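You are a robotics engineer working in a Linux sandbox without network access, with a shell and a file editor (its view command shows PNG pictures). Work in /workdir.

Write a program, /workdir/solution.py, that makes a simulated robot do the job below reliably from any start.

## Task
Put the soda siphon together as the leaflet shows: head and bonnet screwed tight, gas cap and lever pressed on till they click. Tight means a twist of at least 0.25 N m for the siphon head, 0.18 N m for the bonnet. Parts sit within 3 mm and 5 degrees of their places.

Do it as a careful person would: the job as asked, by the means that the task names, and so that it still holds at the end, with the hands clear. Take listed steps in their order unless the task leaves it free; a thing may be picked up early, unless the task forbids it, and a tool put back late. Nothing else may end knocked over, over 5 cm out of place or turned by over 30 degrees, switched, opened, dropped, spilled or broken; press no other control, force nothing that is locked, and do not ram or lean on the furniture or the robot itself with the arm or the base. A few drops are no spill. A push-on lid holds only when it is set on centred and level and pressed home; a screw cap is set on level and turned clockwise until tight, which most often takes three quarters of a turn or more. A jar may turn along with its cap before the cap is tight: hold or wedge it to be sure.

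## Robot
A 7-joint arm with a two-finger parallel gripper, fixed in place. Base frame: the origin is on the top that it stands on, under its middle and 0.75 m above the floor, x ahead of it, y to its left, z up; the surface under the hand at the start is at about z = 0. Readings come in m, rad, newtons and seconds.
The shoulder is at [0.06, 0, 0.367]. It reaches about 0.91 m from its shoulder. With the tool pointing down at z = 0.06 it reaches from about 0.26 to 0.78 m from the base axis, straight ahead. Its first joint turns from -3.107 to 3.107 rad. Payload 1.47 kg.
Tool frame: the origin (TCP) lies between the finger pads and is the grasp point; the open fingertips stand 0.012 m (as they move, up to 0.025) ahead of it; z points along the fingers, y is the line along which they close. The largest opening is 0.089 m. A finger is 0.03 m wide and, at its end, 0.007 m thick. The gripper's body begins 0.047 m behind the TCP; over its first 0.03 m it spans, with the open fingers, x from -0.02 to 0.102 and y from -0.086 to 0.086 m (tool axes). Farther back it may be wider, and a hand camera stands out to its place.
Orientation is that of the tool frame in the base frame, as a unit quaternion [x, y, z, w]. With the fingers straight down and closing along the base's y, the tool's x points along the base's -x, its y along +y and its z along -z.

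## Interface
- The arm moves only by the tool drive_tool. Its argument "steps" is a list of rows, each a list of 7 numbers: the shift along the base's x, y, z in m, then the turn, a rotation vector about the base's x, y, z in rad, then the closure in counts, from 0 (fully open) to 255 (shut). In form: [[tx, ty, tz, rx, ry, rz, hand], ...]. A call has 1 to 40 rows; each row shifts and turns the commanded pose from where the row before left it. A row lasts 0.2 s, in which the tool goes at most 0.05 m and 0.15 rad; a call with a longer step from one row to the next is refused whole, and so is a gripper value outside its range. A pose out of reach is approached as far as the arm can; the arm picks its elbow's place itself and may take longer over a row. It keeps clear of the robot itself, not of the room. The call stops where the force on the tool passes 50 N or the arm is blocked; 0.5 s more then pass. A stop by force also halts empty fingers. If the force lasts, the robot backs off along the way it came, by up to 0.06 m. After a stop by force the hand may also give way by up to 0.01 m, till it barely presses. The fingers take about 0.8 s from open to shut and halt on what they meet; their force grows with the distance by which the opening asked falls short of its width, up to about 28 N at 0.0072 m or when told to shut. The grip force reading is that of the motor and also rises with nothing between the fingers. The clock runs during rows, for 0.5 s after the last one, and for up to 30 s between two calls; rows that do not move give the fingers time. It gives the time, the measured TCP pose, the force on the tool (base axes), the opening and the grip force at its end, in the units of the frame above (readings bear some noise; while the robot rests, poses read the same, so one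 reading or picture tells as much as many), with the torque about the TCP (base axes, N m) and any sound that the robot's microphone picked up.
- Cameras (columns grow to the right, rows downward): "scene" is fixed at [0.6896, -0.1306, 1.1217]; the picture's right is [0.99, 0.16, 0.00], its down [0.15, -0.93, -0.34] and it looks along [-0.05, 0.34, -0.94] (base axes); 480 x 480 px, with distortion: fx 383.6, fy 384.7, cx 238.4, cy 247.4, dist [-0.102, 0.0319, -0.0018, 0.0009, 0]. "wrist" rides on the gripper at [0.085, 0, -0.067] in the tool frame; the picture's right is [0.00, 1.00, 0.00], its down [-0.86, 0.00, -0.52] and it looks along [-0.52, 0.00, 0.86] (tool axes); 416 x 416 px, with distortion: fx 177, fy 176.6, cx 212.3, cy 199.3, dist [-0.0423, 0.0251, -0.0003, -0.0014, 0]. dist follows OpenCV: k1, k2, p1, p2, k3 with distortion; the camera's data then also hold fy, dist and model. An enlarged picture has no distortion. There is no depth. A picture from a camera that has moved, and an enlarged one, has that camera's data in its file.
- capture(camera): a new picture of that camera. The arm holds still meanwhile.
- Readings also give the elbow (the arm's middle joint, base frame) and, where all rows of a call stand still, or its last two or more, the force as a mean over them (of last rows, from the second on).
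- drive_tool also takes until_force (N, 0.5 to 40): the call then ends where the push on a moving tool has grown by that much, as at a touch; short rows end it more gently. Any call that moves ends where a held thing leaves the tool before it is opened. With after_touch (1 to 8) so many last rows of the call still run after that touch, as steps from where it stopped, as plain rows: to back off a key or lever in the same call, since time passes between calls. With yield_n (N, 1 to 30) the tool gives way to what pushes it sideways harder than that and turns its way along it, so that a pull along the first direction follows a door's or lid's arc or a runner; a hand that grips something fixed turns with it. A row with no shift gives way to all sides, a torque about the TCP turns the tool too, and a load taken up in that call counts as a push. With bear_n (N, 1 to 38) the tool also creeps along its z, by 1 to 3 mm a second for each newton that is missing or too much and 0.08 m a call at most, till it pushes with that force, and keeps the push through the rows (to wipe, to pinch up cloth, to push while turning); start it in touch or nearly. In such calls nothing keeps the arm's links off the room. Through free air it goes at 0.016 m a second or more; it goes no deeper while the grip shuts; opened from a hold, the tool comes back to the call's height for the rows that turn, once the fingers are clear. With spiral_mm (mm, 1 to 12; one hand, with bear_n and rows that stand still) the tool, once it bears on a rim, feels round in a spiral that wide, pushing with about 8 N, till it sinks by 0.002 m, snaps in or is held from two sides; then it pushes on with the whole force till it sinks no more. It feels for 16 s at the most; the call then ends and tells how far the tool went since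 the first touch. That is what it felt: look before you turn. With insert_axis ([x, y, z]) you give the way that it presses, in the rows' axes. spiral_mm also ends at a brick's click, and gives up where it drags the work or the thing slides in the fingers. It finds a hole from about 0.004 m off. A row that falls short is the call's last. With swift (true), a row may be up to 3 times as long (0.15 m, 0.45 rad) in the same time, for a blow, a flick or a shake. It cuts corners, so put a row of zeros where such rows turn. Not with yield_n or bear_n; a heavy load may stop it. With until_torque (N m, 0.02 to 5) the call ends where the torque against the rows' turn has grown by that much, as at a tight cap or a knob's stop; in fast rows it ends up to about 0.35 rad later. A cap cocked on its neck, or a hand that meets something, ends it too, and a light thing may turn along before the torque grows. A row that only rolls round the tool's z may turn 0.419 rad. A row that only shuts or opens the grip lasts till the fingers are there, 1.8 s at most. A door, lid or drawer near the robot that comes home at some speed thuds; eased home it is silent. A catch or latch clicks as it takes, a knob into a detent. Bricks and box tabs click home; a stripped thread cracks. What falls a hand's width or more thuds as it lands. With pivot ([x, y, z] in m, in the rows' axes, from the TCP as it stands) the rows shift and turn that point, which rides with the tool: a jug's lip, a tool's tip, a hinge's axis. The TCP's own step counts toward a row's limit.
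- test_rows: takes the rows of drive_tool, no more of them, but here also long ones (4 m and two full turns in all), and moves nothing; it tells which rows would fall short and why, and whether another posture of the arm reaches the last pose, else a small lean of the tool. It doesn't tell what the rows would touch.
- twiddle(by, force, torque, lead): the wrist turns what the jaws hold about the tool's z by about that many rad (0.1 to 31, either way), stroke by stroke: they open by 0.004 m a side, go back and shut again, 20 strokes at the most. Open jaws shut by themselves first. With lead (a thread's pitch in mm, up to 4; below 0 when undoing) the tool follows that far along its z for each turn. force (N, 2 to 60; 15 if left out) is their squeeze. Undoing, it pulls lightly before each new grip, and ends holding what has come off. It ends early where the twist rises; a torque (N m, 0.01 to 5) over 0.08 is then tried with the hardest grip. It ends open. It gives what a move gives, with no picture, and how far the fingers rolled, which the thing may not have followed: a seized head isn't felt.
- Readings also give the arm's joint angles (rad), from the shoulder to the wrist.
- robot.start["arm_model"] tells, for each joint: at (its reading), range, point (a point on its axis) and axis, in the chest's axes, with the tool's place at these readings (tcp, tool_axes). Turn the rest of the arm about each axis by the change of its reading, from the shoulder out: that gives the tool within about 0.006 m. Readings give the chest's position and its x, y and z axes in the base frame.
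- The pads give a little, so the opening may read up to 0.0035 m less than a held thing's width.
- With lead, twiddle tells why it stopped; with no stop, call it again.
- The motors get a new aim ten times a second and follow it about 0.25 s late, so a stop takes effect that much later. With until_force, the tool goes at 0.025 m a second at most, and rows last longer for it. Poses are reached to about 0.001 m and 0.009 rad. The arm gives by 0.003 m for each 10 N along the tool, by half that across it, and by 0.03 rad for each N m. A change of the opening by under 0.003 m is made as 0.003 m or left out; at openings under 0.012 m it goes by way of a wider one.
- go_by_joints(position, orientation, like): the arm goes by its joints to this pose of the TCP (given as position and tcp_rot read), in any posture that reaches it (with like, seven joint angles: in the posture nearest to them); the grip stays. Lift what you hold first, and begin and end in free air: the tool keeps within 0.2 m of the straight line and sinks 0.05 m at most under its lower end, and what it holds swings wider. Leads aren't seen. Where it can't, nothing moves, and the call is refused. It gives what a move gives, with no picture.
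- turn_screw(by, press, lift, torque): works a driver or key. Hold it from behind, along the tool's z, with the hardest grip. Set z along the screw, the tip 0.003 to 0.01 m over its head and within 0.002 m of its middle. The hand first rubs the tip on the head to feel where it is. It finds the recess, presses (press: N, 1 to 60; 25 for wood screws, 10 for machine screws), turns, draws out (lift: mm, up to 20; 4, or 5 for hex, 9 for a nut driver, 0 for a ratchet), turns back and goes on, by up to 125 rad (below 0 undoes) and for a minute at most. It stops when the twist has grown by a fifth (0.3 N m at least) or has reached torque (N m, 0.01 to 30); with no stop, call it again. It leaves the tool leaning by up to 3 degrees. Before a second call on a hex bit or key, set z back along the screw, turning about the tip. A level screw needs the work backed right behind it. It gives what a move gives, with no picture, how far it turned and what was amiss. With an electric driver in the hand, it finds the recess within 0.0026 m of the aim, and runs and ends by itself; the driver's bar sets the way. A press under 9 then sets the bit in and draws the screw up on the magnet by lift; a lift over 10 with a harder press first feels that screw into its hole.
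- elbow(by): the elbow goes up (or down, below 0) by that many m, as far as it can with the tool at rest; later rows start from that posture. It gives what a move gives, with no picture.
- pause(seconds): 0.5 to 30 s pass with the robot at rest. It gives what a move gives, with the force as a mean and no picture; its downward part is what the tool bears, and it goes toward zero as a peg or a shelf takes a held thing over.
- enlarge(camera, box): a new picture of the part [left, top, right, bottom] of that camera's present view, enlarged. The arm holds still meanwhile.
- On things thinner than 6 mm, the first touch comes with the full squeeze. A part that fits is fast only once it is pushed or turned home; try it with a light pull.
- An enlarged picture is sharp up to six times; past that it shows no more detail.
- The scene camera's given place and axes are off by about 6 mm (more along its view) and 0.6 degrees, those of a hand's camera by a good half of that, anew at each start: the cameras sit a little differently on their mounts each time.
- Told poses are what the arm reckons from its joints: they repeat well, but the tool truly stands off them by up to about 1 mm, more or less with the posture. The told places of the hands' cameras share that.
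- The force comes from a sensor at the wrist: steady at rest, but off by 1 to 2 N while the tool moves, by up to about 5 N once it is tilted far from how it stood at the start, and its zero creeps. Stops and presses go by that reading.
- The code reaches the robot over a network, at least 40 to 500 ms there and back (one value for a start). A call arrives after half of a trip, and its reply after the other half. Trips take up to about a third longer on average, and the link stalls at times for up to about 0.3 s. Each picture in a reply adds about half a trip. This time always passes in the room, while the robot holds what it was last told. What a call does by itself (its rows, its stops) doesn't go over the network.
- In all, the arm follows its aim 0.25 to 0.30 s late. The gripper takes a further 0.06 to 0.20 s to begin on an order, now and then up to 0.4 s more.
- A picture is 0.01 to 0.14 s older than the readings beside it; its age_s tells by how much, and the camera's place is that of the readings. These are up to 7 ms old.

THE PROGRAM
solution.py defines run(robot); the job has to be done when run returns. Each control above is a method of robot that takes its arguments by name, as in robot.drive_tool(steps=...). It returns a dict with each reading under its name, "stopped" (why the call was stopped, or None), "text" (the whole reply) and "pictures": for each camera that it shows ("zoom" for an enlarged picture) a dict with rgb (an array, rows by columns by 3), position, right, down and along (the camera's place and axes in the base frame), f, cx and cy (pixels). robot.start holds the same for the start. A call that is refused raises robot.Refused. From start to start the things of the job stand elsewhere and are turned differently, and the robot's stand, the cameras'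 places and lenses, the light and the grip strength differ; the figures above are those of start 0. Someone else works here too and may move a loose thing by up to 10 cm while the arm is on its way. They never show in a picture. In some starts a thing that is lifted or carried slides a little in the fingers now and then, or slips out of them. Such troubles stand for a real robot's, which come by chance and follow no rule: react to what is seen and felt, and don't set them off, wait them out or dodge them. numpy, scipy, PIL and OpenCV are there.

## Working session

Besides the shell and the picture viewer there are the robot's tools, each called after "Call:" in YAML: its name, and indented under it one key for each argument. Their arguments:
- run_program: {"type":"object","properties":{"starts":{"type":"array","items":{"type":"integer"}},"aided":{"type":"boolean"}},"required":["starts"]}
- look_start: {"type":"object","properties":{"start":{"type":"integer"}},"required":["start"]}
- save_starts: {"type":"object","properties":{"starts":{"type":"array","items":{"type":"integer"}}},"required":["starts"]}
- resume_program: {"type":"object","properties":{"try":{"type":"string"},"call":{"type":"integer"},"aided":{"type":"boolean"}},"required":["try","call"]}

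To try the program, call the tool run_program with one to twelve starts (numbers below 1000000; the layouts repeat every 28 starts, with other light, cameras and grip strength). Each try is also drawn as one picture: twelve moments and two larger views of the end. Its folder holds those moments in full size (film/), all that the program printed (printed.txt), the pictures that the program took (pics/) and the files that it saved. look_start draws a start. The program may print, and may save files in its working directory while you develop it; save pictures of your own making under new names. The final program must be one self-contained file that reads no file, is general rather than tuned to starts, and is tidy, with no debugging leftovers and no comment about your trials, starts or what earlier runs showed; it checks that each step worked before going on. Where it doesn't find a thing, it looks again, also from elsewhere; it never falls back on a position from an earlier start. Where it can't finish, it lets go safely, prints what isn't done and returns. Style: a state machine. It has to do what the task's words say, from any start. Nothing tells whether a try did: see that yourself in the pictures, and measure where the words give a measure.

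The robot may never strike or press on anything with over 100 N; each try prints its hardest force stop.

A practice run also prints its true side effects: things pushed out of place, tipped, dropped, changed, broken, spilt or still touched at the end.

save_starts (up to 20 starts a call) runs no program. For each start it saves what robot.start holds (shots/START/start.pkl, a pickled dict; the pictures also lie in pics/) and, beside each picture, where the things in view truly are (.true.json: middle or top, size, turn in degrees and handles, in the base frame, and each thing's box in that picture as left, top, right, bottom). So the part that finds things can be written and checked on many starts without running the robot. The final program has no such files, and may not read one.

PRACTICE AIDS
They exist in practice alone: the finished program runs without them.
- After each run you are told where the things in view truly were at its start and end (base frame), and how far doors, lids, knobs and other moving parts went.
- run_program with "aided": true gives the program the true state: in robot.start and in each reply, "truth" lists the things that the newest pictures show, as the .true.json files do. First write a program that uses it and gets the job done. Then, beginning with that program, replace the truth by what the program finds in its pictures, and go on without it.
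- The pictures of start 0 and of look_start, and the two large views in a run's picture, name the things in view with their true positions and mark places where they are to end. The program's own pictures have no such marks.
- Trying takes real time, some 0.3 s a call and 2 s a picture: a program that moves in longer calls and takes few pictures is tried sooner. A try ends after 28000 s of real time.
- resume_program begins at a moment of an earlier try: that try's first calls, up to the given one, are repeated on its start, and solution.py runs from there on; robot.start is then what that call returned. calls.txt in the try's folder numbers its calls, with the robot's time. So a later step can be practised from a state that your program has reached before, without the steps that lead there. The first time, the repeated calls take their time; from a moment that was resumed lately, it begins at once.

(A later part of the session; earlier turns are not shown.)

```bash
cd /workdir && cat src/a_base.py src/c_table.py
```

```text
"""Puts the soda siphon together as its leaflet shows.

The hand camera finds every part by its colour and outline. A part that lies, or stands where
the hand cannot come straight down on it, is first stood on a free spot of the table. Each part
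is then set in its place by touch, screwed or pressed home, and checked by sight.
Lengths are in metres, except in the shape tables, which are in millimetres.
"""
from dataclasses import dataclass
from enum import Enum, auto
from functools import cached_property, lru_cache, partial
from itertools import islice, product
from operator import itemgetter

import cv2
import numpy as np
from scipy.ndimage import maximum_filter
from scipy.optimize import least_squares
from scipy.spatial.transform import Rotation

MM = 0.001
X, Y, UP = np.eye(3)
first = itemgetter(0)


class Setback(Exception):
    """A step did not work out; the state machine recovers and goes on with `then`, if given."""

    def __init__(self, reason, then=None):
        super().__init__(reason)
        self.then = then


# ----------------------------------------------------------------------------- poses

def frame(rotation=np.eye(3), position=(0, 0, 0)):
    pose = np.eye(4)
    pose[:3, :3], pose[:3, 3] = rotation, position
    return pose


def shift(vector):
    return frame(position=vector)


def turn(rotation_vector):
    return frame(Rotation.from_rotvec(rotation_vector).as_matrix())


def inverse(pose):
    return frame(pose[:3, :3].T, -pose[:3, :3].T @ pose[:3, 3])


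def placed(pose, points):
    return points @ pose[:3, :3].T + pose[:3, 3]


def raised(pose, height):
    return shift(UP * height) @ pose


def at_height(pose, height):
    return raised(pose, height - pose[2, 3])


def about(centre, motion):
    return shift(centre) @ motion @ shift(-centre)


def turn_between(start, end):
    return Rotation.from_matrix(end[:3, :3] @ start[:3, :3].T).as_rotvec()


def wrapped(angle):
    return (angle + np.pi) % (2 * np.pi) - np.pi


def heading(vector):
    return np.arctan2(vector[1], vector[0])


def level(angle):
    return np.array([np.cos(angle), np.sin(angle), 0.0])


def lean(pose):
    """Angle between the pose's z axis and the vertical."""
    return np.arccos(np.clip(pose[2, 2], -1, 1))


def flat_distance(a, b):
    return np.hypot(a[0] - b[0], a[1] - b[1])


def looking(position, direction, tilt=0.0):
    """Tool pointing down, its camera looking along the heading `direction`."""
    return shift(position) @ turn(UP * direction) @ turn(Y * (np.pi - tilt))


# ----------------------------------------------------------------------------- shapes
# A shape is a list of convex pieces; a piece is a pair of end faces with matching corners.

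def rod(start, end, radius, end_radius=None, sides=32):
    start, end = np.array(start, float), np.array(end, float)
    axis = (end - start) / np.linalg.norm(end - start)
    angles = np.arange(sides)[:, None] * 2 * np.pi / sides
    circle = np.cos(angles) * np.cross(Y, axis) + np.sin(angles) * Y
    return np.array([start + radius * circle, end + (end_radius or radius) * circle]) * MM


def drum(low, high, radius, top_radius=None, x=0, y=0, sides=32):
    return rod((x, y, low), (x, y, high), radius, top_radius, sides)


def box(xs, ys, zs):
    corners = [(xs[0], ys[0]), (xs[1], ys[0]), (xs[1], ys[1]), (xs[0], ys[1])]
    return np.array([[(x, y, z) for x, y in corners] for z in zs]) * MM


def skin(piece, spacing):
    """Points spread over the surface of a piece."""
    def spread(a, b):
        return np.linspace(a, b, int(np.linalg.norm(b - a, axis=-1).max() / spacing) + 2)

    rims = np.concatenate(spread(piece, np.roll(piece, 1, axis=1))[:-1], axis=1)
    faces = spread(rims, rims.mean(axis=1, keepdims=True))
    points = np.concatenate([spread(*rims).reshape(-1, 3), faces.reshape(-1, 3)])
    return points[np.unique(np.round(points / spacing * 1.5), axis=0, return_index=True)[1]]


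@dataclass
class Hold:
    """Section of a part that the fingers can take: round, or flat if `facings` are given."""
    low: float
    high: float
    radius: float
    x: float = 0.0
    facings: tuple = ()     # turns about the axis from a grip that shuts along the part's y


@dataclass(eq=False)
class Thing:
    """Shape with its z along the axis and its origin in the middle of the underside."""
    name: str
    colours: tuple
    pieces: list
    rings: tuple = ()       # circular edges that show from above: height and radius
    mouth: float = 0.0      # radius of the opening in its underside
    rests: tuple = (-UP,)   # directions that can point down when it lies still
    holds: tuple = ()
    grip: float = 0.0       # height of the fingertips in a straight grip from above
    squeeze: float = 8.0    # by how much less than its width the fingers are asked to open
    round: bool = True
    ends: float = 0.0       # radius of its end faces, if it can be taken by those

    def __post_init__(self):
        self.corners = np.concatenate([piece.reshape(-1, 3) for piece in self.pieces])
        low, high = self.corners.min(axis=0), self.corners.max(axis=0)
        self.middle = (low + high) / 2
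        self.size = np.linalg.norm(self.corners - self.middle, axis=1).max()
        self.girth = max((hold.radius for hold in self.holds if not hold.facings), default=0)
        self.turn_step = np.clip(self.girth * MM / self.size, np.pi / 36, np.pi / 12)

    @cached_property
    def surface(self):
        return np.concatenate([skin(piece, 4 * MM) for piece in self.pieces])

    def slants(self):
        """Directions all round, any of which may point down when it leans on something."""
        step = 1.5 * self.turn_step
        return [level(around) * np.sin(tilt) - UP * np.cos(tilt)
                for tilt in np.arange(step, np.pi - 0.01, step)
                for around in ([0] if self.round else np.arange(0, 2 * np.pi, step / np.sin(tilt)))]

    def resting(self, down, yaw, spot):
        """Pose in which it rests, `down` pointing down, with its middle over `spot`."""
        down = np.array(down) / np.linalg.norm(down)
        axis = np.cross(down, -UP) if abs(down[2]) < 1 else X
        pose = turn(UP * yaw) @ turn(axis / np.linalg.norm(axis) * np.arccos(-down[2]))
        middle = placed(pose, self.middle)
        return shift(spot - np.array([*middle[:2], self.foot(pose)])) @ pose

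    def foot(self, pose):
        return placed(pose, self.corners)[:, 2].min()


@lru_cache(maxsize=None)
def disc(radius):
    return Thing("opening", ("black",), [drum(0, 0.01, radius)])


RISER = Thing(
    "riser tube", ("grey",),
    [drum(0, 150, 4), drum(150, 153, 13), drum(153, 163.5, 6), drum(163.5, 166, 6, 4)],
    rings=((166, 2.8), (153, 13)), rests=((1, 0, -0.06),),
    holds=(Hold(153, 164, 6), Hold(95, 150, 4)), grip=155)
SEAL = Thing(
    "neck seal", ("grey", "black"), [drum(0, 8, 12.8)], rings=((8, 6.7),), rests=(-UP, X),
    holds=(Hold(0, 8, 13),), grip=1.8, squeeze=5, ends=13)
HEAD = Thing(
    "siphon head", ("red", "brass"),
    [drum(0, 29, 21.8), drum(29, 33, 21), drum(33, 36, 13.6), drum(36, 54, 10.8),
     box((15, 45), (-6.2, 6.2), (18.2, 24.8)), drum(24.8, 36.5, 4.6, x=38),
     rod((-15, 0, 26), (-47.3, 0, 28.8), 5), rod((-47.3, 0, 28.8), (-59.3, 0, 12.5), 5)],
    rings=((54, 10.8),), mouth=16,
    rests=(-UP, (-0.19, 1, 0), (-0.19, -1, 0), UP, (0.32, 0.82, 0.47), (0.32, -0.82, 0.47)),
    holds=(Hold(0, 29, 21.8), Hold(36, 54, 10.8)), grip=12, round=False)
SPRING = Thing(
    "valve spring", ("grey",), [drum(0, 22, 5.9)], rings=((21.5, 4.2),), rests=(-UP, X),
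    holds=(Hold(0, 22, 5.8),), grip=14, squeeze=2.6, ends=4)
PIN = Thing(
    "valve pin", ("brass",),
    [drum(0, 14, 2.9), drum(14, 22, 8), drum(22, 39, 3.5), drum(39, 42, 3.5, 1.8)],
    rings=((42, 1.8),), rests=(-UP, X), holds=(Hold(22, 39, 3.4), Hold(14, 22, 8)), grip=25,
    ends=1)
BONNET = Thing(
    "bonnet", ("grey", "black"), [drum(0, 27, 15.1)],
    rings=((27, 4.3), (27, 15.1)), mouth=11, rests=(-UP, X, UP),
    holds=(Hold(0, 27, 15.4),), grip=9, ends=15)
CAP = Thing(
    "gas cap", ("blue",), [drum(0, 14, 9), drum(14, 15, 9, 8)], mouth=6,
    rests=(-UP, X, UP), holds=(Hold(0, 15, 9),), grip=9, ends=9)
LEVER = Thing(
    "soda lever", ("blue",),
    [drum(0, 12.6, 19.4), box((-16.5, -7.7), (-8, 8), (12.6, 33)),
     box((-16.8, 12.3), (-4.9, 4.9), (27, 31)),
     placed(shift((0.0123, 0, 0.029)) @ turn(Y * -0.22), box((0, 43), (-6.4, 6.4), (-2, 2)))],
    mouth=16,
    rests=(-UP, (-0.03, 0.88, 0.47), (-0.03, -0.88, 0.47), (-0.1, 0, 0.99), (-0.99, 0, 0.14)),
    holds=(Hold(16, 26, 8, -12, (0, 180)), Hold(0, 12.6, 19.4), Hold(30, 37, 6.4, 32, (0, 180)),
           Hold(30, 41, 35.6, 19, (90, 270))), grip=14.5, round=False)
PARTS = (RISER, SEAL, HEAD, SPRING, PIN, BONNET, CAP, LEVER)

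BORE = disc(9.2)
HOLDER = Thing("holder", (), [drum(5, 26, 72, sides=6)])
POST = Thing("post", (), [drum(14, 168, 14, x=-55, y=15)])
BOTTLE = Thing(
    "bottle", ("brown", "red"),
    [box((-75, 75), (-75, 75), (0, 5)), *HOLDER.pieces, drum(26, 35, 49, sides=6),
     drum(35, 140, 40), drum(140, 152, 33), drum(152, 171, 15)])
BOARD = Thing(
    "peg board", ("brown",),
    [box((-85, 85), (-45, 45), (0, 14)), *POST.pieces, drum(14, 24, 3.5), drum(14, 31, 10, x=52)])
SIPHON = Thing("finished siphon", (), [drum(0, 245, 72)])
WALL = Thing("wall", (), [box((-1000, 0), (-3000, 3000), (0, 2000))])
STAND = Thing("robot's stand", (), [drum(0, 70, 112), drum(102, 450, 68, x=60)])
SHELF = box((-160, 138), (-131, 216), (70, 102))    # the stand's top, which overhangs the table


# ----------------------------------------------------------------------------- the table

BORE_HEIGHT = 0.170
POST_HEIGHT = 0.168
RACK = (-0.055, 0.015, 0.018)   # where the riser tube stands in the board's post
UNKNOWN_HEIGHT = 0.28           # the leaflet and whatever else hides the table count as this tall
SLOPE = ((0.03, 0.08), (0.06, 0.14), (0.09, 0.2))   # its height up to so far behind its foot
NO_WALL = shift(-3 * X)
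CELL = 2 * MM                   # of the map of the table


def bottle_spots(views):
    """Places where a grey column stands on a brown plate with bare table round it."""
    ground = ground_grid((0.5, 0), 0.55, 5 * MM, 0.015)
    plate = mean_seen(mosaic(views, BOTTLE.colours, ground))
    table = mean_seen(mosaic(views, ("table",), ground))
    column = np.mean([mean_seen(mosaic(views, ("grey",), ground + UP * height))
                      for height in (0.09, 0.12, 0.15)], axis=0)
    score = ring_mean(plate, 9, 14) * ring_mean(table, 22, 27) * ring_mean(column, 0, 4)
    return [np.array([*spot[:2], BORE_HEIGHT]) for spot in peaks(score, ground, 0.1, 15)[:3]]


def find_base(thing, telltale, views, grid, allowed):
    """Pose of a thing by its flat base; a piece on that base tells which way round it is."""
    colour = mean_seen(mosaic(views, thing.colours, grid + UP * thing.pieces[0][1, 0, 2]))
    cell, options = grid[1, 0, 0] - grid[0, 0, 0], []
    half = int(0.11 / cell)
    for yaw in np.radians(np.arange(0, 360, 5)):
        base = placed(turn(UP * yaw), thing.pieces[0])[..., [1, 0]] / cell + half
        score = cv2.filter2D(colour, -1, template(filled([base], 2 * half + 1))) * allowed
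        options.append((score.max(), shift(grid.reshape(-1, 3)[score.argmax()]) @ turn(UP * yaw)))
    options = distinct(options, 4)
    doubt = (5 * MM, 5 * MM, 1e-5, 1e-5, 1e-5, 0.1)
    poses = [fit(thing, guess, views, doubt, 5 * MM)[0] for score, guess in options
             if score >= 0.9 * options[0][0]]
    return max(poses, key=lambda pose: fit(telltale, pose, views, np.full(6, MM))[1])


def racked(part, pose):
    return part is RISER and lean(pose) < 0.3


def showing(part, pose):
    """Middle and radius of what shows of a loose part."""
    if racked(part, pose):
        return placed(pose, UP * 0.16), 0.025
    return placed(pose, part.middle), 1.3 * part.size + 0.006


def racked_riser(guess, views):
    """A score and the pose of the riser tube in the board's post, where only its top shows."""
    pose, support = fit(RISER, guess, views, (4 * MM, 4 * MM, MM, 1e-3, 1e-3, 1e-3), 5 * MM,
                        POST_HEIGHT)
    flange = placed(pose, drum(153, 153.1, 9.5))
    likeness = mean_seen(mosaic(views, RISER.colours, flange)).mean()
    return np.sqrt(likeness) * support, at_height(pose, RACK[2])


def seated(part, guess, views, above=-1.0, any_way_round=False):
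    """Pose of a part on the siphon, and the share of its outline that lies on edges."""
    doubt = (2 * MM, 2 * MM, 2 * MM, 0.005, 0.005, 0.1 if any_way_round else 0.03)
    yaws = np.arange(42 if any_way_round else 1) * np.pi / 21
    return max((fit(part, guess @ turn(UP * yaw), views, doubt, 3 * MM, above) for yaw in yaws),
               key=itemgetter(1))


class Relief:
    """Heights of obstacles on a millimetre grid, each widened by a margin."""
    CORNER, CELLS = np.array([-0.4, -1.0]), (1600, 2000)

    def __init__(self, prisms, margin):
        self.heights, pen = np.zeros(self.CELLS, np.uint16), max(1, int(2 * margin / MM))
        for polygon, top in sorted(prisms, key=lambda prism: prism[1]):
            corners = [np.round((polygon - self.CORNER)[:, ::-1] / MM).astype(np.int32)]
            cv2.fillPoly(self.heights, corners, round(top / MM))
            cv2.polylines(self.heights, corners, True, round(top / MM), pen)

    def at(self, points):
        cells = np.round((points[..., :2] - self.CORNER) / MM).astype(int)
        cells = np.clip(cells, 0, np.subtract(self.CELLS, 1))
        return self.heights[cells[..., 0], cells[..., 1]] * MM

    def clearance(self, points):
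        return (points[..., 2] - self.at(points)).min(axis=-1)


def prisms_of(pieces, pose):
    corners = [placed(pose, piece.reshape(-1, 3)).astype(np.float32) for piece in pieces]
    return [(cv2.convexHull(points[:, :2].copy())[:, 0], points[:, 2].max()) for points in corners]


def from_shelf(points):
    """Distance of the nearest of the points from the top of the robot's stand."""
    return np.linalg.norm(points - np.clip(points, SHELF[0, 0], SHELF[1, 2]), axis=-1).min()


def overhung(points):
    return from_shelf(np.maximum(points, (-1, -1, SHELF[0, 0, 2]))) < 6 * MM


def drawn_back(tool, points):
    """The tool's pose, moved back along its lean until its points are not under the shelf."""
    for back in np.arange(0, 0.09, 0.01):
        pose = shift(-back * tool[:3, 2] * (1, 1, 0)) @ tool
        if not overhung(placed(pose, points)):
            break
    return pose


def tidied(mask, operation, radius):
    kernel = cv2.getStructuringElement(cv2.MORPH_ELLIPSE, (2 * int(radius / CELL) + 1,) * 2)
    return cv2.morphologyEx(mask.astype(np.uint8), operation, kernel) > 0


def room_in(mask):
    """Each cell's distance from the border of the mask."""
    return cv2.distanceTransform(mask.astype(np.uint8), cv2.DIST_L2, 5) * CELL


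def find_wall(hull, feet):
    """The side of the table's hull with most points at which something rises from the table.

    The pose's x axis points from the wall into the room.
    """
    sides = [(feet[feet @ level(yaw) < edge + 6 * MM], yaw) for yaw in np.arange(0, 6.28, 0.005)
             if (edge := (hull @ level(yaw)).min()) < -0.25]
    points, yaw = max(sides, key=lambda side: len(side[0]))
    if len(points) * CELL < 0.06:
        return NO_WALL
    middle = points.mean(axis=0)
    slope = np.polyfit((points - middle) @ level(yaw + np.pi / 2), points @ level(yaw), 1)[0]
    return shift(middle) @ turn(UP * (yaw - slope))


class Table:
    """Where everything stands, as made out from pictures taken all round above the bottle."""

    def __init__(self, views, bore):
        self.bore, self.parts = bore, {}
        self.sightings, self.unsure = [], []
        self.grid = ground_grid(bore, 0.56, CELL, 0)
        coarse = self.grid[::2, ::2]
        away = np.linalg.norm((coarse - bore)[..., :2], axis=2)
        self.fixtures = {STAND: np.eye(4),
                         BOTTLE: find_base(BOTTLE, HOLDER, views, coarse, away < 3 * MM),
                         BOARD: find_base(BOARD, POST, views, coarse, away > 0.11)}
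        bottle, board = (prisms_of(thing.pieces, self.fixtures[thing]) for thing in (BOTTLE, BOARD))
        rack = prisms_of(POST.pieces, raised(self.fixtures[BOARD], 0.025))
        self.ground = Relief(bottle[:2] + board[:1], 0)
        self.screens = Relief(bottle[2:] + rack, 3 * MM)
        self.wooden, self.ruddy = np.full((2, *self.grid.shape[:2]), -1.0)
        self.map_room(views)

    def map_room(self, views):
        """Adds views to the map of the bare table, the wall, and large things in the way."""
        for strength, colours in ((self.wooden, ["table"]),
                                  (self.ruddy, ["table", "brown", "red"])):
            strength[:] = np.fmax.reduce([strength, *mosaic(views, colours, self.grid)])
        bare = tidied(self.wooden > 0.5, cv2.MORPH_OPEN, 0.008).astype(np.uint8)
        _, labels, stats, _ = cv2.connectedComponentsWithStats(bare)
        self.bare = labels == 1 + stats[1:, cv2.CC_STAT_AREA].argmax()
        hull = cv2.convexHull(np.argwhere(self.bare))[:, 0]
        top = filled([hull[:, ::-1]], len(self.grid)) > 0
        floor = tidied((self.ruddy > 0.5) & ~top, cv2.MORPH_OPEN, 0.02)
        hidden = ~self.bare & ~floor & (self.ground.at(self.grid) == 0)
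        solid = tidied(hidden & (self.wooden >= 0), cv2.MORPH_OPEN, 0.02)
        feet = self.bare & (room_in(~solid) < 1.5 * CELL)
        self.wall = find_wall(self.grid[tuple(hull.T)], self.grid[feet])
        hidden &= placed(inverse(self.wall), self.grid)[..., 0] > 2 * CELL
        self.large = tidied(hidden, cv2.MORPH_OPEN, 0.033)
        self.fringe = hidden & (room_in(~self.large) < 0.015)
        self.inland = room_in(top & ~self.large) > 0.008
        self.heights = np.full(self.large.shape, UNKNOWN_HEIGHT)
        by_wall = placed(inverse(self.wall), self.grid)[..., 0] < 0.33
        for depth, height in reversed(SLOPE):
            ahead = self.grid - self.grid[0, 0] + self.wall[:3, 0] * (depth + 0.015)
            free = sample(room_in(~self.large), ahead[..., [1, 0]] / CELL) > 0.015
            self.heights[by_wall & free] = height

    def prisms(self, without=None):
        """Outlines and heights of all that stands on the table."""
        parts = [prism for part, pose in self.parts.items()
                 for prism in prisms_of(part.pieces, pose)]
        unknown = self.large | self.fringe & (Relief(parts, 0.015).at(self.grid) == 0)
        steps = [(self.grid[contour[:, 0, 1], contour[:, 0, 0], :2], height)
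                 for height in np.unique(self.heights)
                 for contour in cv2.findContours(np.uint8(unknown & (self.heights >= height)),
                                                 cv2.RETR_EXTERNAL, cv2.CHAIN_APPROX_SIMPLE)[0]]
        return steps + [prism for thing, pose in {**self.fixtures, **self.parts}.items()
                        if thing is not without for prism in prisms_of(thing.pieces, pose)]

    def enter(self, part, pose):
        """Notes a measured pose; a part that lies against the wall tells where that is."""
        self.parts[part] = pose
        gap = placed(inverse(self.wall) @ pose, part.corners)[:, 0].min()
        if gap < 0.01:
            self.wall = self.wall @ shift(X * gap)

    def below(self, point):
        """The spot under `point` on the table, the plate, the holder or the board."""
        return np.array([*point[:2], self.ground.at(point)])

    def in_sight(self, spot, views):
        """The views in which neither the bottle, the post nor the shelf hides the spot."""
        steps = np.linspace(0.05, 0.8, 100)[:, None]
        lines = [spot + steps * (view.pose[:3, 3] - spot) for view in views]
        return [view for view, line in zip(views, lines) if view.shows(view.project(spot), 12)
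                and self.screens.clearance(line) > 0 and from_shelf(line) > 0]

    def vacant(self):
        """Cells in which nothing known stands, not even a screw of the plate."""
        screws = [drum(0, 30, 4, x=x, y=y) for x, y in product((-63, 63), repeat=2)]
        known = [prism for thing, pose in {**self.fixtures, **self.parts}.items()
                 for prism in prisms_of(thing.pieces, pose)]
        taken = Relief(known + prisms_of(screws, self.fixtures[BOTTLE]), 0)
        return self.inland & (taken.at(self.grid) <= self.ground.at(self.grid))

    def fits_in(self, part, pose):
        """Whether no other thing is known to be in that place."""
        middle = placed(pose, part.middle)
        return self.screens.at(middle) == 0 and all(
            np.linalg.norm(placed(other_pose, other.surface) - middle, axis=1).min() > 9 * MM
            for other, other_pose in self.parts.items())

    def search(self, parts, views, doubted=(), leaning=False):
        """Looks for the parts that are missing or unsure, and enters the best sightings so far."""
        while self.unsure:
            del self.parts[self.unsure.pop()]
        if RISER in parts and RISER not in self.parts:
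            score, pose = racked_riser(self.fixtures[BOARD] @ shift(RACK), views)
            if score > 0.25:
                self.parts[RISER] = pose
        vacant = self.vacant()
        for part in (part for part in parts if part not in self.parts):
            radius, belief = part.girth * MM / CELL, partial(trust, part, doubted, 1.2)
            heights = self.ground.at(self.grid) + min(part.middle[2], 0.015)
            colour = mean_seen(mosaic(views, part.colours, self.grid + UP * heights[..., None]))
            colour *= self.inland
            blob = ring_mean(colour, 0, radius) - 0.7 * ring_mean(colour, radius + 4, radius + 9)
            for spot in map(self.below, peaks(blob * vacant, self.grid, 0.08, 13)[:8]):
                score, pose = recognise(part, self.in_sight(spot, views), spot,
                                        part.size / 3 + 8 * MM, belief, leaning)
                self.sightings.append((score * belief(pose), part, pose))
        for score, part, pose in sorted(self.sightings, key=first, reverse=True):
            if score > 0.28 and part not in self.parts and self.fits_in(part, pose):
                self.parts[part] = pose
                if score < 0.55:
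                    self.unsure.append(part)

    def free_spots(self, shoulder, count=3):
        """Roomy spots of bare table within easy reach, ahead of the robot if there are any."""
        room = room_in(self.bare & (Relief(self.prisms(), 0).at(self.grid) == 0))
        reach = np.linalg.norm((self.grid - shoulder)[..., :2], axis=2)
        away = np.linalg.norm((self.grid - self.bore)[..., :2], axis=2)
        score = (np.minimum(room, 0.13) - 0.1 * away - np.maximum(np.abs(reach - 0.47) - 0.08, 0)
                 - 0.2 * np.maximum(0.2 - self.grid[..., 0], 0))
        return peaks(score, self.grid, 0, 41)[:count]
```

```bash
cd /workdir && cat src/e_plan.py
```

```text
# ----------------------------------------------------------------------------- planning grips

GAP = 0.011     # by which the fingers are opened wider than a part, before and after a grip


@dataclass
class Move:
    """A grip (the tool's pose in the part's frame) and the pose to which it takes the part."""
    grip: np.ndarray
    width: float
    goal: np.ndarray
    final: bool


def pad_places(hold, pitch, girth):
    """Places (x, z) for the middle of the fingertips' end on a hold, each with a cost.

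    The steps take in the places where a corner just clears the table under a lying part and
    under a standing one. The cost grows as less of the hold lies well inside the pads.
    """
    sin, cos = np.sin(pitch), np.cos(pitch)
    heights = np.arange(hold.low + 0.5, hold.high)
    xs = (1.8 + 16 * abs(cos) - girth) % 3 + np.arange(-21, 16, 3)
    zs = (1.8 + 16 * sin - hold.low) % 3 + np.arange(hold.low - 18, hold.high + 16, 3)
    for x, z in product(xs, zs):
        aside, along = np.meshgrid(np.array([-2, 0, 2]) - x, heights - z)
        across, depth = aside * cos - along * sin, aside * sin + along * cos
        on_pad = (np.abs(across) < 15.3) & (depth > 0.7) & (depth < 30)
        if on_pad.all() if hold.facings else (on_pad.sum(axis=0) >= (2, 4, 2)).all():
            yield x, z, (ramp(on_pad.sum() / 3, 14, 0) + 0.02 * abs(across[on_pad].mean())
                         + 0.04 * abs(depth[on_pad].mean() - 8) ** 0.5)


@lru_cache(maxsize=1)
class Grips:
    """The ways to hold a part: straight from above, aslant, or by its ends, in order of cost."""

    def __init__(self, part):
        def rolls(degrees):
            return np.array([turn(UP * np.radians(angle)) for angle in degrees])

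        def tool(width, x, z, pitch):
            return (shift(np.array([x, 0, z]) * MM) @ turn(Y * (np.pi + pitch))
                    @ shift(-UP * fingertip(width)))

        width, flips = 2 * part.holds[0].radius * MM, rolls((0, 180))
        bases = rolls(range(0, 360, 10 if part.round else 180))
        entries = [(bases @ tool(width, 0, part.grip, 0), width, 0, -1)]
        for hold, pitch in product(part.holds, np.radians(range(0, 166, 15))):
            width = 2 * hold.radius * MM
            bases = shift(X * hold.x * MM) @ rolls(hold.facings or range(0, 360, 15))
            for (x, z, cost), flip in product(pad_places(hold, pitch, part.girth), flips):
                entries.append((bases @ tool(width, x, z, pitch) @ flip, width, pitch + 1e-3, cost))
        if part.ends:
            width = 2 * part.middle[2]
            bases = shift(part.middle) @ rolls(range(0, 360, 5)) @ turn(X * np.pi / 2)
            zs = np.arange(2 - part.girth, part.ends - 2)
            for x, z, flip in product(range(-13, 14), zs, flips):
                cost = 1 + abs(x) / 30 + ramp(part.ends - z, 12, 3)
                entries.append((bases @ tool(width, x, z, 0) @ flip, width, np.pi, cost))
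        poses, *figures = zip(*entries)
        self.poses = np.concatenate(poses)
        self.widths, self.pitches, self.costs = np.repeat(figures, list(map(len, poses)), axis=1)


def gripping(width):
    return Hand(round(width / MM), round((width + GAP) / MM))


class Planner:
    """Finds how to take one part to its place, by way of a free spot of the table if need be."""
    PATIENCE = 5000     # grips tried in one search
    SEARCHES = 200      # searches for one plan

    def __init__(self, part, table, chain, extra=()):
        self.part, self.chain, self.grips = part, chain, Grips(part)
        self.space = Space([*table.prisms(without=part), *extra], table.wall)
        self.spots = table.free_spots(chain.shoulder)
        self.upright = [down for down in part.rests if down[2] == -1]
        self.searches = 0

    def resting_places(self, pose, rests):
        """Poses on the free spots; a round part on its end may come down on any of its sides."""
        spin = np.radians(165) * (self.part.round and abs(pose[2, 2]) > 0.95)
        choices = product(self.spots, rests, np.arange(12) * np.pi / 6)
        return [self.part.resting(down, yaw, spot) @ turn(UP * spin * number)
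                for number, (spot, down, yaw) in enumerate(choices)]

    def rough_costs(self, pose, chosen):
        """Cost of some of the grips on the part in this pose; infinite if plainly impossible."""
        if len(chosen) > 10000:
            halves = np.array_split(chosen, 2)
            return np.concatenate([self.rough_costs(pose, half) for half in halves])
        tools, costs = pose @ self.grips.poses[chosen], np.full(len(chosen), np.inf)
        tilts, strains = np.arccos(np.clip(-tools[:, 2, 2], -1, 1)), self.chain.strain(tools)
        possible = ((tilts < np.where(tools[:, 2, 3] < 0.1, 1.4, 1.6))
                    & (strains < 0.99) & (strains > 0.25))
        for width in np.unique(self.grips.widths[chosen]):
            some = np.flatnonzero(possible & (self.grips.widths[chosen] == width))
            hand, rotations = gripping(width), tools[some, :3, :3].transpose(0, 2, 1)
            tips, knobs = (points @ rotations + tools[some, None, :3, 3]
                           for points in (hand.tips, hand.knobs))
            clear = ((self.space.tight.clearance(tips) > 1.2 * MM)
                     & (self.space.body.clearance(knobs) > 6 * MM))
            cost = (0.4 * tilts[some] ** 2 + ramp(tilts[some], 1.1, 1.6)
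                    + 0.5 * (self.space.roomy.clearance(tips) < MM)
                    + 1.5 * ramp(strains[some], 0.92, 1) + ramp(strains[some], 0.45, 0.25))
            costs[some] = np.where(clear, cost, np.inf)
        return costs

    def room_for(self, pose, grip, width):
        """Whether the hand can come down on the part in this pose, shut, and leave again."""
        tool, points = pose @ grip, placed(inverse(grip), self.part.surface)
        opened = round((width + GAP) / MM)
        return (self.space.admits(tool, gripping(width))
                and not Hand(round(width / MM) + 4, opened).contains(points)
                and not any(Hand(opened, opened).contains(points - tool[2, :3] * lift)
                            for lift in (0.005, 0.01, 0.02, 0.035)))

    def in_reach(self, pose, grip, width):
        tool = pose @ grip
        bulk = np.concatenate([opened_from(width).whole, placed(inverse(grip), self.part.corners)])
        return self.chain.descends(raised(self.space.hover(tool, bulk), 0.035), tool, self.space)

    def moves(self, pose, goals, final, steepest=np.pi):
        """The cheapest feasible move from the pose to each of the goals, the cheapest first."""
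        self.searches += 1
        chosen = np.flatnonzero(self.grips.pitches <= steepest)
        costs = self.grips.costs[chosen] + self.rough_costs(pose, chosen)
        chosen, costs = chosen[np.isfinite(costs)], costs[np.isfinite(costs)]
        totals = np.array([np.float32(costs + self.rough_costs(goal, chosen)) for goal in goals])
        options = np.flatnonzero(np.isfinite(totals))
        takes, reached, served, patience = {}, {}, set(), self.PATIENCE

        def workable(place, where, index):
            grip, width = self.grips.poses[index], self.grips.widths[index]
            key = where, np.round(grip[:3, :3], 2).tobytes()
            if reached.get(key) is False or not self.room_for(place, grip, width):
                return False
            reached[key] = self.in_reach(place, grip, width)
            return reached[key]

        for option in options[np.argsort(totals.flat[options])]:
            where, index = option // len(chosen), chosen[option % len(chosen)]
            if where not in served and index not in takes:
                takes[index] = workable(pose, -1, index)
            if where not in served and takes[index]:
                if workable(goals[where], where, index):
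                    served.add(where)
                    yield Move(self.grips.poses[index], self.grips.widths[index],
                               goals[where], final)
                patience -= 1
                if patience == 0:
                    return

    def fetch(self, pose):
        """A move that brings the part to a free spot, or None."""
        places = self.resting_places(pose, self.upright if lean(pose) < 0.3 else self.part.rests)
        return next(self.moves(pose, places, False), None)

    def plan(self, pose, goals, steepest, detours=2):
        """The first move on the shortest way from the pose to one of the goals, or None.

        Where the table is in the fingers' way, a part is let go just above it, or else tipped
        a little, so that it settles by itself.
        """
        for move in self.moves(pose, goals, True, steepest):
            return move
        stages = [*product([0], ((0, 0), (9, 0), (12, 0.5), (12, -0.5)), self.upright),
                  *product([1], ((0, 0), (9, 0)), self.part.rests)]
        for further, (gap, tip), down in (stage for stage in stages if stage[0] < detours):
            places = [raised(place @ turn(X * tip), gap * MM)
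                      for place in self.resting_places(pose, [down])]
            for move in islice(self.moves(pose, places, False), 20):
                settled = raised(move.goal, -gap * MM) @ turn(X * -tip)
                if self.plan(settled, goals, steepest, further):
                    return move
                if self.searches > self.SEARCHES:
                    return None
        return None
```

```bash
cd /workdir && cat src/f_job.py
```

```text
# ----------------------------------------------------------------------------- the job

class State(Enum):
    FIND_BOTTLE = auto()
    MEASURE_BOTTLE = auto()
    SURVEY = auto()
    PREPARE = auto()
    LOCATE = auto()
    PLAN = auto()
    PICK = auto()
    SET_DOWN = auto()
    PLACE = auto()
    TAMP = auto()
    SCREW = auto()
    PRESS = auto()
    LET_GO = auto()
    CHECK = auto()
    RECOVER = auto()
    STOP = auto()


@dataclass
class Thread:
    push: float     # N with which the part is held on its thread
    twist: float    # N m at which the turning ends
    hop: float      # mm by which the open fingers rise over the part's arms to turn back


@dataclass
class Step:
    """One picture of the leaflet. Heights are those of the part's underside, in millimetres."""
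    part: Thing
    base: Thing         # what it is centred on
    seat: float         # where it sits in the end
    rim: float          # where it can first meet something
    started: float      # below this it has found its way on
    deepest: float      # it is lowered no farther
    force: float        # N with which it is set on
    finish: State = State.LET_GO
    offset: float = 0   # from the axis, along the head's gas arm
    inside: bool = False
    funnel: bool = False    # a close fit with a chamfer: a higher touch means a wider miss
    touches: int = 24   # after so many in vain it is put back and gripped anew
    thread: Thread = None

    def next_aim(self, touches):
        """The likeliest untried way in, from the aims and heights of the touches so far."""
        slope, spacing = (0.9, 0.5 * MM) if self.funnel else (0, 1.25 * MM)
        aims = ground_grid((0, 0), 3 * MM, 0.15 * MM, 0).reshape(-1, 3)
        apart = np.linalg.norm((aims[:, None] - touches)[..., :2], axis=2)
        misfit = len(touches) * np.var(touches[:, 2] - slope * apart, axis=1) / (0.4 * MM) ** 2
        cost = misfit + (np.linalg.norm(aims, axis=1) / (1.2 * MM)) ** 2
        return aims[np.where(apart.min(axis=1) > spacing, cost, np.inf).argmin()]


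STEPS = (
    Step(RISER, BORE, 21, 171, 24.5, 16, 3, inside=True),
    Step(SEAL, RISER, 174, 187, 178.5, 172, 5, State.TAMP, funnel=True, touches=5),
    Step(HEAD, BORE, 154.8, 187, 167, 157, 3, State.SCREW, thread=Thread(5, 0.40, 44)),
    Step(SPRING, HEAD, 191, 209, 200, 197, 2.5, inside=True),
    Step(PIN, SPRING, 199, 213, 202.5, 196, 2.5, inside=True),
    Step(BONNET, HEAD, 199, 219, 206.5, 198, 7, State.SCREW, thread=Thread(9, 0.28, 1)),
    Step(CAP, HEAD, 181, 191.5, 185.5, 179, 2.5, State.PRESS, offset=38, funnel=True),
    Step(LEVER, HEAD, 216, 226, 220.5, 214, 9, State.PRESS),
)
TILES = [(left, 70, left + 160, 230) for left in (0, 128, 256)]
ANYWHERE = [(np.array([(-0.4, -1), (1.2, -1), (1.2, 1), (-0.4, 1)]), UNKNOWN_HEIGHT)]
HARDEST_PUSH = 45
TRIES = 20


class Job:
    """The state machine: each state is the method of its name and returns the next state."""

    def __init__(self, robot):
        self.arm, self.refused = Arm(robot), robot.Refused
        self.table, self.bore, self.neck_views = None, None, []
        self.todo = list(STEPS)
        self.early = None       # parts to fetch before the siphon stands in their way
        self.installed = {}     # poses of the parts on the siphon
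        self.doubted = []       # parts, and poses of theirs that have led to a setback
        self.move = None
        self.held = None        # pose of the part in the tool frame
        self.fast = False       # whether the part has been felt to be home
        self.setbacks, self.effort, self.resume = 0, 0, None

    def run(self):
        state = State.FIND_BOTTLE
        while state is not State.STOP:
            try:
                state = getattr(self, state.name.lower())()
            except (Setback, self.refused) as trouble:
                print(f"{self.part.name}, {state.name}: {trouble}")
                self.setbacks, self.resume = self.setbacks + 1, getattr(trouble, "then", None)
                state = State.RECOVER if self.setbacks < TRIES + 4 else State.STOP
        if self.todo:
            print("Not done:", ", ".join(step.part.name for step in self.todo))
        else:
            print("The siphon is put together.")

    # -- what is known

    @property
    def step(self):
        return self.todo[0]

    @property
    def part(self):
        return self.early[0] if self.early else self.step.part

    @property
    def carried(self):
        return self.arm.pose @ self.held

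    def space(self, without=None):
        return Space(self.table.prisms(without), self.table.wall) if self.table else Space(ANYWHERE)

    def seat(self):
        """The pose in which the step's part is to end."""
        step = self.step
        base = self.installed.get(step.base, shift(self.bore))
        return at_height(base @ shift(X * step.offset * MM), step.seat * MM)

    def install(self, part, pose):
        """Notes a part as standing straight on its seat, under its gripped section."""
        seat = next(step.seat for step in STEPS if step.part is part) * MM
        pose = shift(placed(pose, UP * part.grip * MM)) @ turn(UP * heading(pose[:3, 0]))
        self.installed[part] = self.table.parts[part] = at_height(pose, seat)

    def over_seat(self, pose):
        return (self.part is self.step.part
                and flat_distance(pose[:3, 3], self.seat()[:3, 3]) < 0.01)

    def presume_seated(self, pose):
        """A part that was left or lost over its seat is looked for there first."""
        self.install(self.part, pose)
        self.early, self.fast = [], self.step.finish is State.LET_GO
        return State.CHECK

    def close_ups(self, point, radius, height, count=3):
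        screens = self.space(without=self.part)
        return self.arm.look_round(point, height, count, self.space(), screens,
                                   lambda: [self.arm.close_up(point, radius)])

    def sweep(self, point):
        return self.arm.look_round(point, 0.42, 4, self.space(), Space([]),
                                   lambda: [self.arm.picture(tile) for tile in TILES])

    # -- finding things

    def find_bottle(self):
        arm, overviews = self.arm, []
        side = np.copysign(0.5 + 0.25 * (self.setbacks % 3), arm.pose[1, 3])
        for azimuth in np.linspace(side, -side, 2 + self.setbacks):
            position = arm.chain.shoulder * (1, 1, 0) + 0.32 * level(azimuth) + 0.45 * UP
            arm.travel(looking(position, 0.6 * azimuth, 0.2), self.space())
            overviews.append(arm.picture((58, 10, 358, 310)))
        arm.eye.learn_tint(overviews)
        for spot in bottle_spots(overviews):
            self.neck_views = self.close_ups(spot, 0.04, 0.42, 4)
            self.bore = calibrate(arm.eye, self.neck_views, spot)
            if self.bore is not None:
                return State.MEASURE_BOTTLE
        raise Setback("the bottle is not to be seen", State.FIND_BOTTLE)

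    def measure_bottle(self):
        """Refines the neck's place and the camera's mounting from close by."""
        self.table = Table(self.sweep(self.bore), self.bore)
        views = self.neck_views + self.close_ups(self.bore, 0.035, 0.23, 4)
        self.bore = calibrate(self.arm.eye, views, self.bore)
        if self.bore is None:
            raise Setback("the views of the bottle's neck do not agree", State.FIND_BOTTLE)
        return State.SURVEY

    def survey(self):
        """Maps the table; for a part that does not show clearly, looks again from other places."""
        parts = [step.part for step in self.todo if step.part not in self.installed]
        stations = [pose[:3, 3] for part, pose in self.doubted if part is self.part][-1:]
        stations += [self.bore + 0.25 * level(self.setbacks + side * np.pi / 2)
                     for side in range(4)]
        for station in (self.bore, *stations):
            views = self.sweep(station)
            if station is self.bore:
                self.table = Table(views, self.bore)
                self.table.parts.update(self.installed)
            else:
                self.table.map_room(views)
            self.table.search(parts, views, self.doubted)
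            if self.setbacks % 2:
                self.table.search([self.part], views, self.doubted, leaning=True)
            if self.part in self.table.parts and self.part not in self.table.unsure:
                break
        if self.part in self.table.parts:
            return State.PREPARE if self.early is None else State.LOCATE
        self.doubted.clear()
        self.setbacks += 2
        raise Setback("it is not to be seen", State.SURVEY)

    def prepare(self):
        """Sees which parts the finished siphon would put out of reach."""
        table, siphon = self.table, prisms_of(SIPHON.pieces, at_height(shift(self.bore), 0))
        self.early = [part for part in (SPRING, PIN, BONNET, CAP, LEVER) if part in table.parts
                      and not Planner(part, table, self.arm.chain, siphon).fetch(table.parts[part])]
        return State.LOCATE

    def locate(self):
        """Measures the part's pose from three sides."""
        part, table = self.part, self.table
        if part not in table.parts:
            return State.SURVEY
        guess = table.parts[part]
        if self.over_seat(guess):
            return self.presume_seated(guess)
        spot, radius = showing(part, guess)
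        views = self.close_ups(spot, radius + 0.012, 0.2 + spot[2] / 2)
        if racked(part, guess):
            score, pose = racked_riser(guess, views)
        else:
            spot, belief = table.below(spot), partial(trust, part, self.doubted, 1)
            measure = partial(recognise, part, table.in_sight(spot, views), spot,
                              part.size / 3 + 0.01, belief)
            score, pose = measure()
            if score < 0.5:
                score, pose = max((score, pose), measure(leaning=True), key=first)
        if score < 0.25:
            raise Setback("it is not where it was seen", State.SURVEY)
        table.enter(part, pose)
        return State.PLAN

    # -- handling a part

    def plan(self):
        """Chooses a grip and where to take the part with it."""
        part, step = self.part, self.step
        if self.effort > 2 * TRIES:
            raise Setback("moving it about leads nowhere")
        if part is LEVER and BONNET in self.installed:
            self.install(PIN, self.installed.get(LEVER, self.seat()))   # the bonnet centres it
        pose, planner = self.table.parts[part], Planner(part, self.table, self.arm.chain)
        if self.early:
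            self.move = planner.fetch(pose)
            if self.move is None:
                self.early.pop(0)
                return State.LOCATE
        elif part in self.installed:
            self.move = next(planner.moves(pose, [pose], True, 0), None)
        else:
            seat = at_height(self.seat(), max(step.deepest, step.seat) * MM)
            yaws = [0] if part is LEVER else np.arange(12) * np.pi / 6
            goals = [seat @ turn(UP * yaw) for yaw in yaws]
            self.move = planner.plan(pose, goals, np.pi / 2 + 0.01 if step.inside else 0)
            if self.move is None and (aside := planner.fetch(pose)):
                self.move, self.effort = aside, self.effort + 5
        if self.move is None:
            raise Setback("there is no way to take it",
                          State.CHECK if part in self.installed else State.SURVEY)
        self.effort += 1
        return State.PICK

    def pick(self):
        arm, part, move, space = self.arm, self.part, self.move, self.space()
        pose = self.table.parts[part]
        arm.travel(space.hover(pose @ move.grip, opened_from(move.width).whole), space)
        if part in self.installed:
            self.take(pose)
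            return State.SCREW if self.step.thread else State.PRESS
        if not self.over_seat(pose):
            self.last_look(pose)
        self.take(pose)
        return State.PLACE if move.final else State.SET_DOWN

    def last_look(self, pose):
        """Makes sure from above the part that it has not been moved meanwhile."""
        arm, part = self.arm, self.part
        spot, radius = showing(part, pose)
        if arm.awkwardness(arm.pose, spot, self.space(without=part)) < 0.8:
            view = arm.close_up(spot, radius)
            seen, support = fit(part, pose, [view], (3 * MM, 3 * MM, 0.3 * MM, 0.005, 0.005, 0.1),
                                3 * MM, POST_HEIGHT if racked(part, pose) else -1)
            aside = np.cross(placed(seen - pose, part.middle), view.pose[:3, 2])
            if support < 0.3 or np.linalg.norm(aside) > 4.5 * MM:
                raise Setback("it has been moved")

    def take(self, pose, gap=GAP):
        """Comes straight down and grips the part, which is at this pose."""
        arm, width, tool = self.arm, self.move.width, pose @ self.move.grip
        arm.jaws(width + gap)
        arm.come_over(tool)
        arm.settle(at_height(tool, arm.pose[2, 3]))
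        arm.go(tool, 0.005, until_force=5)
        arm.settle(tool)
        arm.tare()
        arm.grip(max(width - self.part.squeeze * MM, 0))
        if not self.holding() or arm.opening > width + 3 * MM:
            raise Setback(f"the fingers shut to {arm.opening / MM:.1f} mm")
        held = inverse(arm.pose) @ pose
        self.held = shift(Y * (inverse(self.move.grip) - held)[1, 3]) @ held

    def holding(self):
        """Whether something keeps the fingers apart; the soft seal hardly does, but is felt."""
        arm = self.arm
        return "left the tool" not in arm.news and (
            arm.state["grip_force"] > 1.2 if self.part is SEAL
            else arm.opening > (arm.asked + self.move.width) / 2 - 0.3 * MM)

    def mind_hold(self):
        if not self.holding():
            raise Setback("it has slipped out of the fingers")

    def carry(self, goal):
        """Brings the part over the goal and sees how it sits in the fingers by then."""
        arm, space = self.arm, self.space(without=self.part)
        load = placed(self.held, self.part.corners)
        arm.come_out(load)
        above = space.hover(arm.pose, arm.bulk(load))
        arm.go(at_height(arm.pose, above[2, 3]), 0.02)
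        self.mind_hold()
        arm.cross(above)
        arm.travel(space.hover(goal @ inverse(self.held), arm.bulk(load)), space, load)
        self.mind_hold()
        self.regard()

    def regard(self):
        """Corrects the part's pose in the hand; it can only slide and swing between the pads."""
        arm, part, guess = self.arm, self.part, self.carried
        view = arm.close_up(placed(guess, part.middle), 1.2 * part.size + 0.008)
        across = arm.pose[:3, 1]
        along = level(heading(across) - np.pi / 2)
        doubt = (0.4 * MM, 0.2 * MM, 0.7 * MM, 0.002, 0.04 if part is RISER else 0.006,
                 0.002 if part.round or lean(guess) > 0.3 else 0.1)
        sightings = []
        for slide in (0, 3, 6, 9):
            pose, support = fit(part, raised(guess, -slide * MM), [view], doubt, 2 * MM,
                                axes=np.array([along, across, np.cross(along, across)]).T,
                                centre=placed(arm.pose, UP * 0.02))
            sightings.append((support - 0.3 * (slide > 0), pose))
        support, pose = max(sightings, key=first)
        if support > 0.4:
            self.held = inverse(arm.pose) @ pose

    def set_down(self):
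        """Sets the part on a spot of the table, from where it can be taken anew."""
        arm, part, goal = self.arm, self.part, self.move.goal
        self.carry(goal)
        tool = goal @ inverse(self.held)
        arm.come_over(tool, placed(self.held, part.corners))
        if not arm.glide(raised(tool, 6 * MM), 0.005, until_force=4):
            arm.settle(raised(tool, 6 * MM))
            arm.glide(raised(tool, -6 * MM), 0.002, until_force=2.5)
        if goal is not self.table.parts[part]:
            self.table.parts[part], self.early = goal, self.early[1:]
        self.release()
        return State.LOCATE

    def release(self):
        self.held = None
        self.arm.jaws(self.move.width + GAP)
        self.arm.withdraw(self.space())

    def place(self):
        """Lowers the part into its place; where it lands on a rim, feels for the way nearby."""
        arm, step, goal = self.arm, self.step, self.move.goal
        if step.thread:
            goal = goal @ turn(UP * (arm.chain.solve(goal @ self.move.grip)[6] + TWIST_LIMIT))
        self.carry(goal)
        gripped = placed(self.held, UP * step.part.grip * MM)
        aim, touches, pace = np.zeros(3), [], MM if step.funnel else 2 * MM
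        for _ in range(step.touches):
            over, down = (at_height(shift(aim) @ goal, height * MM) @ inverse(self.held)
                          for height in (step.rim + 4, step.deepest))
            arm.glide(over, 0.005, until_force=step.force + 2)
            if self.carried[2, 3] > (step.rim + 8) * MM:
                raise Setback("it meets something high above its place")
            arm.settle(over, gripped, 0.4 * MM)
            arm.tare()
            for push in (step.force, 1.6 * step.force):
                arm.glide(at_height(arm.pose, down[2, 3]), pace, until_force=push)
                if step.finish is not State.TAMP:   # the seal may snap on out of the fingers
                    self.mind_hold()
                if self.carried[2, 3] < step.started * MM or not self.holding():
                    self.install(step.part, self.carried)
                    self.fast = step.finish is State.LET_GO
                    return step.finish
                if self.carried[2, 3] > (step.rim - 1.5) * MM:
                    break
            touches.append(aim + UP * self.carried[2, 3])
            aim = step.next_aim(np.array(touches))
        raise Setback("it does not go on")

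    # -- bringing a part home

    def touch_top(self, opening, force):
        """Lets go of the part and sets the fingertips on it; tells how high it stands proud."""
        arm = self.arm
        top = self.step.seat * MM + self.part.corners[:, 2].max() + fingertip(opening)
        over = at_height(frame(arm.pose[:3, :3], self.seat()[:3, 3]), top + 0.018)
        self.held = None
        arm.jaws(self.move.width + GAP)
        arm.go(at_height(arm.pose, over[2, 3]), 0.01)
        arm.jaws(opening)
        arm.settle(over)
        arm.tare()
        arm.glide(at_height(arm.pose, top - 6 * MM), 0.002, until_force=force)
        return arm.pose[2, 3] - top

    def tamp(self):
        """Pushes the seal down until it feels flat both ways; the fingers may straddle a tilt."""
        arm, flat = self.arm, False
        for _ in range(4):
            before, flat = flat, abs(self.touch_top(0.017, 10)) < 3 * MM
            self.fast = before and flat
            if self.fast:
                break
            arm.go(raised(arm.pose, 0.018), 0.01)
            arm.roll(-np.copysign(np.pi / 2, arm.joints[6]), 0.4)
        return State.LET_GO

    def screw(self):
        """Turns clockwise, stroke by stroke, until a fresh push meets the twist at once."""
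        arm, thread = self.arm, self.step.thread
        for _ in range(14):
            start, pivot = arm.joints[6], (self.carried - arm.pose)[:3, 3] * (1, 1, 0)
            stopped = arm.roll(max(TWIST_LIMIT - start, 0), 0.05, pivot=pivot.tolist(),
                               bear_n=thread.push, until_torque=thread.twist)
            if "torque" not in str(stopped):
                self.regrip()
            elif arm.joints[6] - start < 0.4:
                self.fast = True
                return State.LET_GO
        raise Setback("it does not get tight")

    def regrip(self):
        """Takes a new grip, turned back as far as the part's shape and the wrist allow."""
        arm, part, twist = self.arm, self.part, self.arm.joints[6]
        back = twist + TWIST_LIMIT if part.round else np.pi * (twist > 0.2)
        pose = at_height(self.seat(), self.carried[2, 3]) @ turn(
            UP * (heading(self.carried[:3, 0]) - heading(self.seat()[:3, 0]) + back))
        self.install(part, self.carried)
        self.held = None
        arm.jaws(self.move.width + 2 * GAP)
        arm.go(raised(arm.pose, self.step.thread.hop * MM))
        arm.roll(-back, 0.4)
        self.take(pose, 2 * GAP)

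    def press(self):
        """Pushes harder and harder, along a line that does not tip the bottle, until it clicks.

        The cap is pushed on its top, unless it stands so high that it must be askew. The lever
        is held by its post, which keeps it from turning, while the fingertips bear on its cup.
        """
        arm, slant = self.arm, self.seat()[:3, 0] * self.step.offset / 250
        if self.part is CAP:
            if self.touch_top(0.003, 5) > 5 * MM:
                return State.LET_GO
        elif abs(askew := turn_between(self.seat(), self.carried)[2]) > 0.03:
            arm.roll(askew, 0.03, until_torque=0.15)
        lowest = arm.pose[2, 3] - 6 * MM
        for _ in range(25):
            self.fast = self.fast or "snap" in arm.news or "click" in arm.news
            if self.fast or arm.force[2] > HARDEST_PUSH or arm.pose[2, 3] < lowest:
                break
            arm.bear(HARDEST_PUSH + 1, slant)
        for _ in range(12):
            if arm.force[2] > 2:
                arm.bear(0, slant)
        return State.LET_GO

    def let_go(self):
        if self.held is None:
            self.arm.withdraw(self.space())
        else:
            self.install(self.part, self.carried)
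            self.release()
        return State.CHECK

    def check(self):
        """Sees from three sides whether the part sits in its place."""
        step, part, installed = self.step, self.part, self.installed
        views = self.close_ups(placed(installed[part], UP * part.grip * MM),
                               0.075 if HEAD in installed else 0.035, 0.27)
        if HEAD in installed and part is not HEAD:
            self.install(HEAD, seated(HEAD, installed[HEAD], views)[0])
        pose, support = seated(part, installed[part], views, step.rim * MM if step.inside else -1,
                               any_way_round=not part.round)
        missing = support < 0.3 or pose[2, 3] < (step.seat - 4) * MM
        if missing and (step.finish is State.LET_GO or not self.fast):
            del installed[part], self.table.parts[part]
            raise Setback("it is not in its place", State.SURVEY)
        self.install(part, pose)
        off = at_height(installed[part], pose[2, 3])[:3, 3] - self.seat()[:3, 3]
        askew = part is LEVER and abs(turn_between(self.seat(), pose)[2]) > np.radians(4)
        if not self.fast or askew or np.linalg.norm(off) > 2.7 * MM:
            perched = not self.fast and pose[2, 3] > step.started * MM
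            if perched or step.finish not in (State.SCREW, State.PRESS):
                self.table.parts[part] = at_height(installed.pop(part), pose[2, 3])
                self.early = [part]
            raise Setback(f"it is not home; off by {np.round(off / MM, 1)} mm", State.PLAN)
        self.todo.pop(0)
        self.setbacks, self.effort, self.doubted = 0, 0, []
        return State.LOCATE if self.todo else State.STOP

    def recover(self):
        """Puts back what the hand holds, gets clear, and begins the step anew or gives up."""
        arm, part = self.arm, self.part
        loose = self.table is not None and part in self.table.parts and part not in self.installed
        if loose and self.held is not None and not self.holding():
            lost = self.carried
            self.resume = self.presume_seated(lost) if self.over_seat(lost) else State.SURVEY
        elif loose and self.held is not None:
            if self.setbacks < TRIES + 2:
                if not self.move.final:
                    arm.chain.barred.append(self.move.goal @ self.move.grip)
                self.move.goal = self.table.parts[part]
                self.doubted.append((part, self.move.goal))
                return State.SET_DOWN
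            arm.glide(at_height(arm.pose, 0), 0.005, until_force=3)
        elif loose:
            self.doubted.append((part, self.table.parts[part]))
        if arm.asked < WIDEST:
            self.release()
        if self.setbacks >= TRIES:
            return State.STOP
        if self.resume:
            return self.resume
        if self.early is None:
            return State.FIND_BOTTLE
        return State.CHECK if part in self.installed else State.LOCATE


def run(robot):
    Job(robot).run()
```

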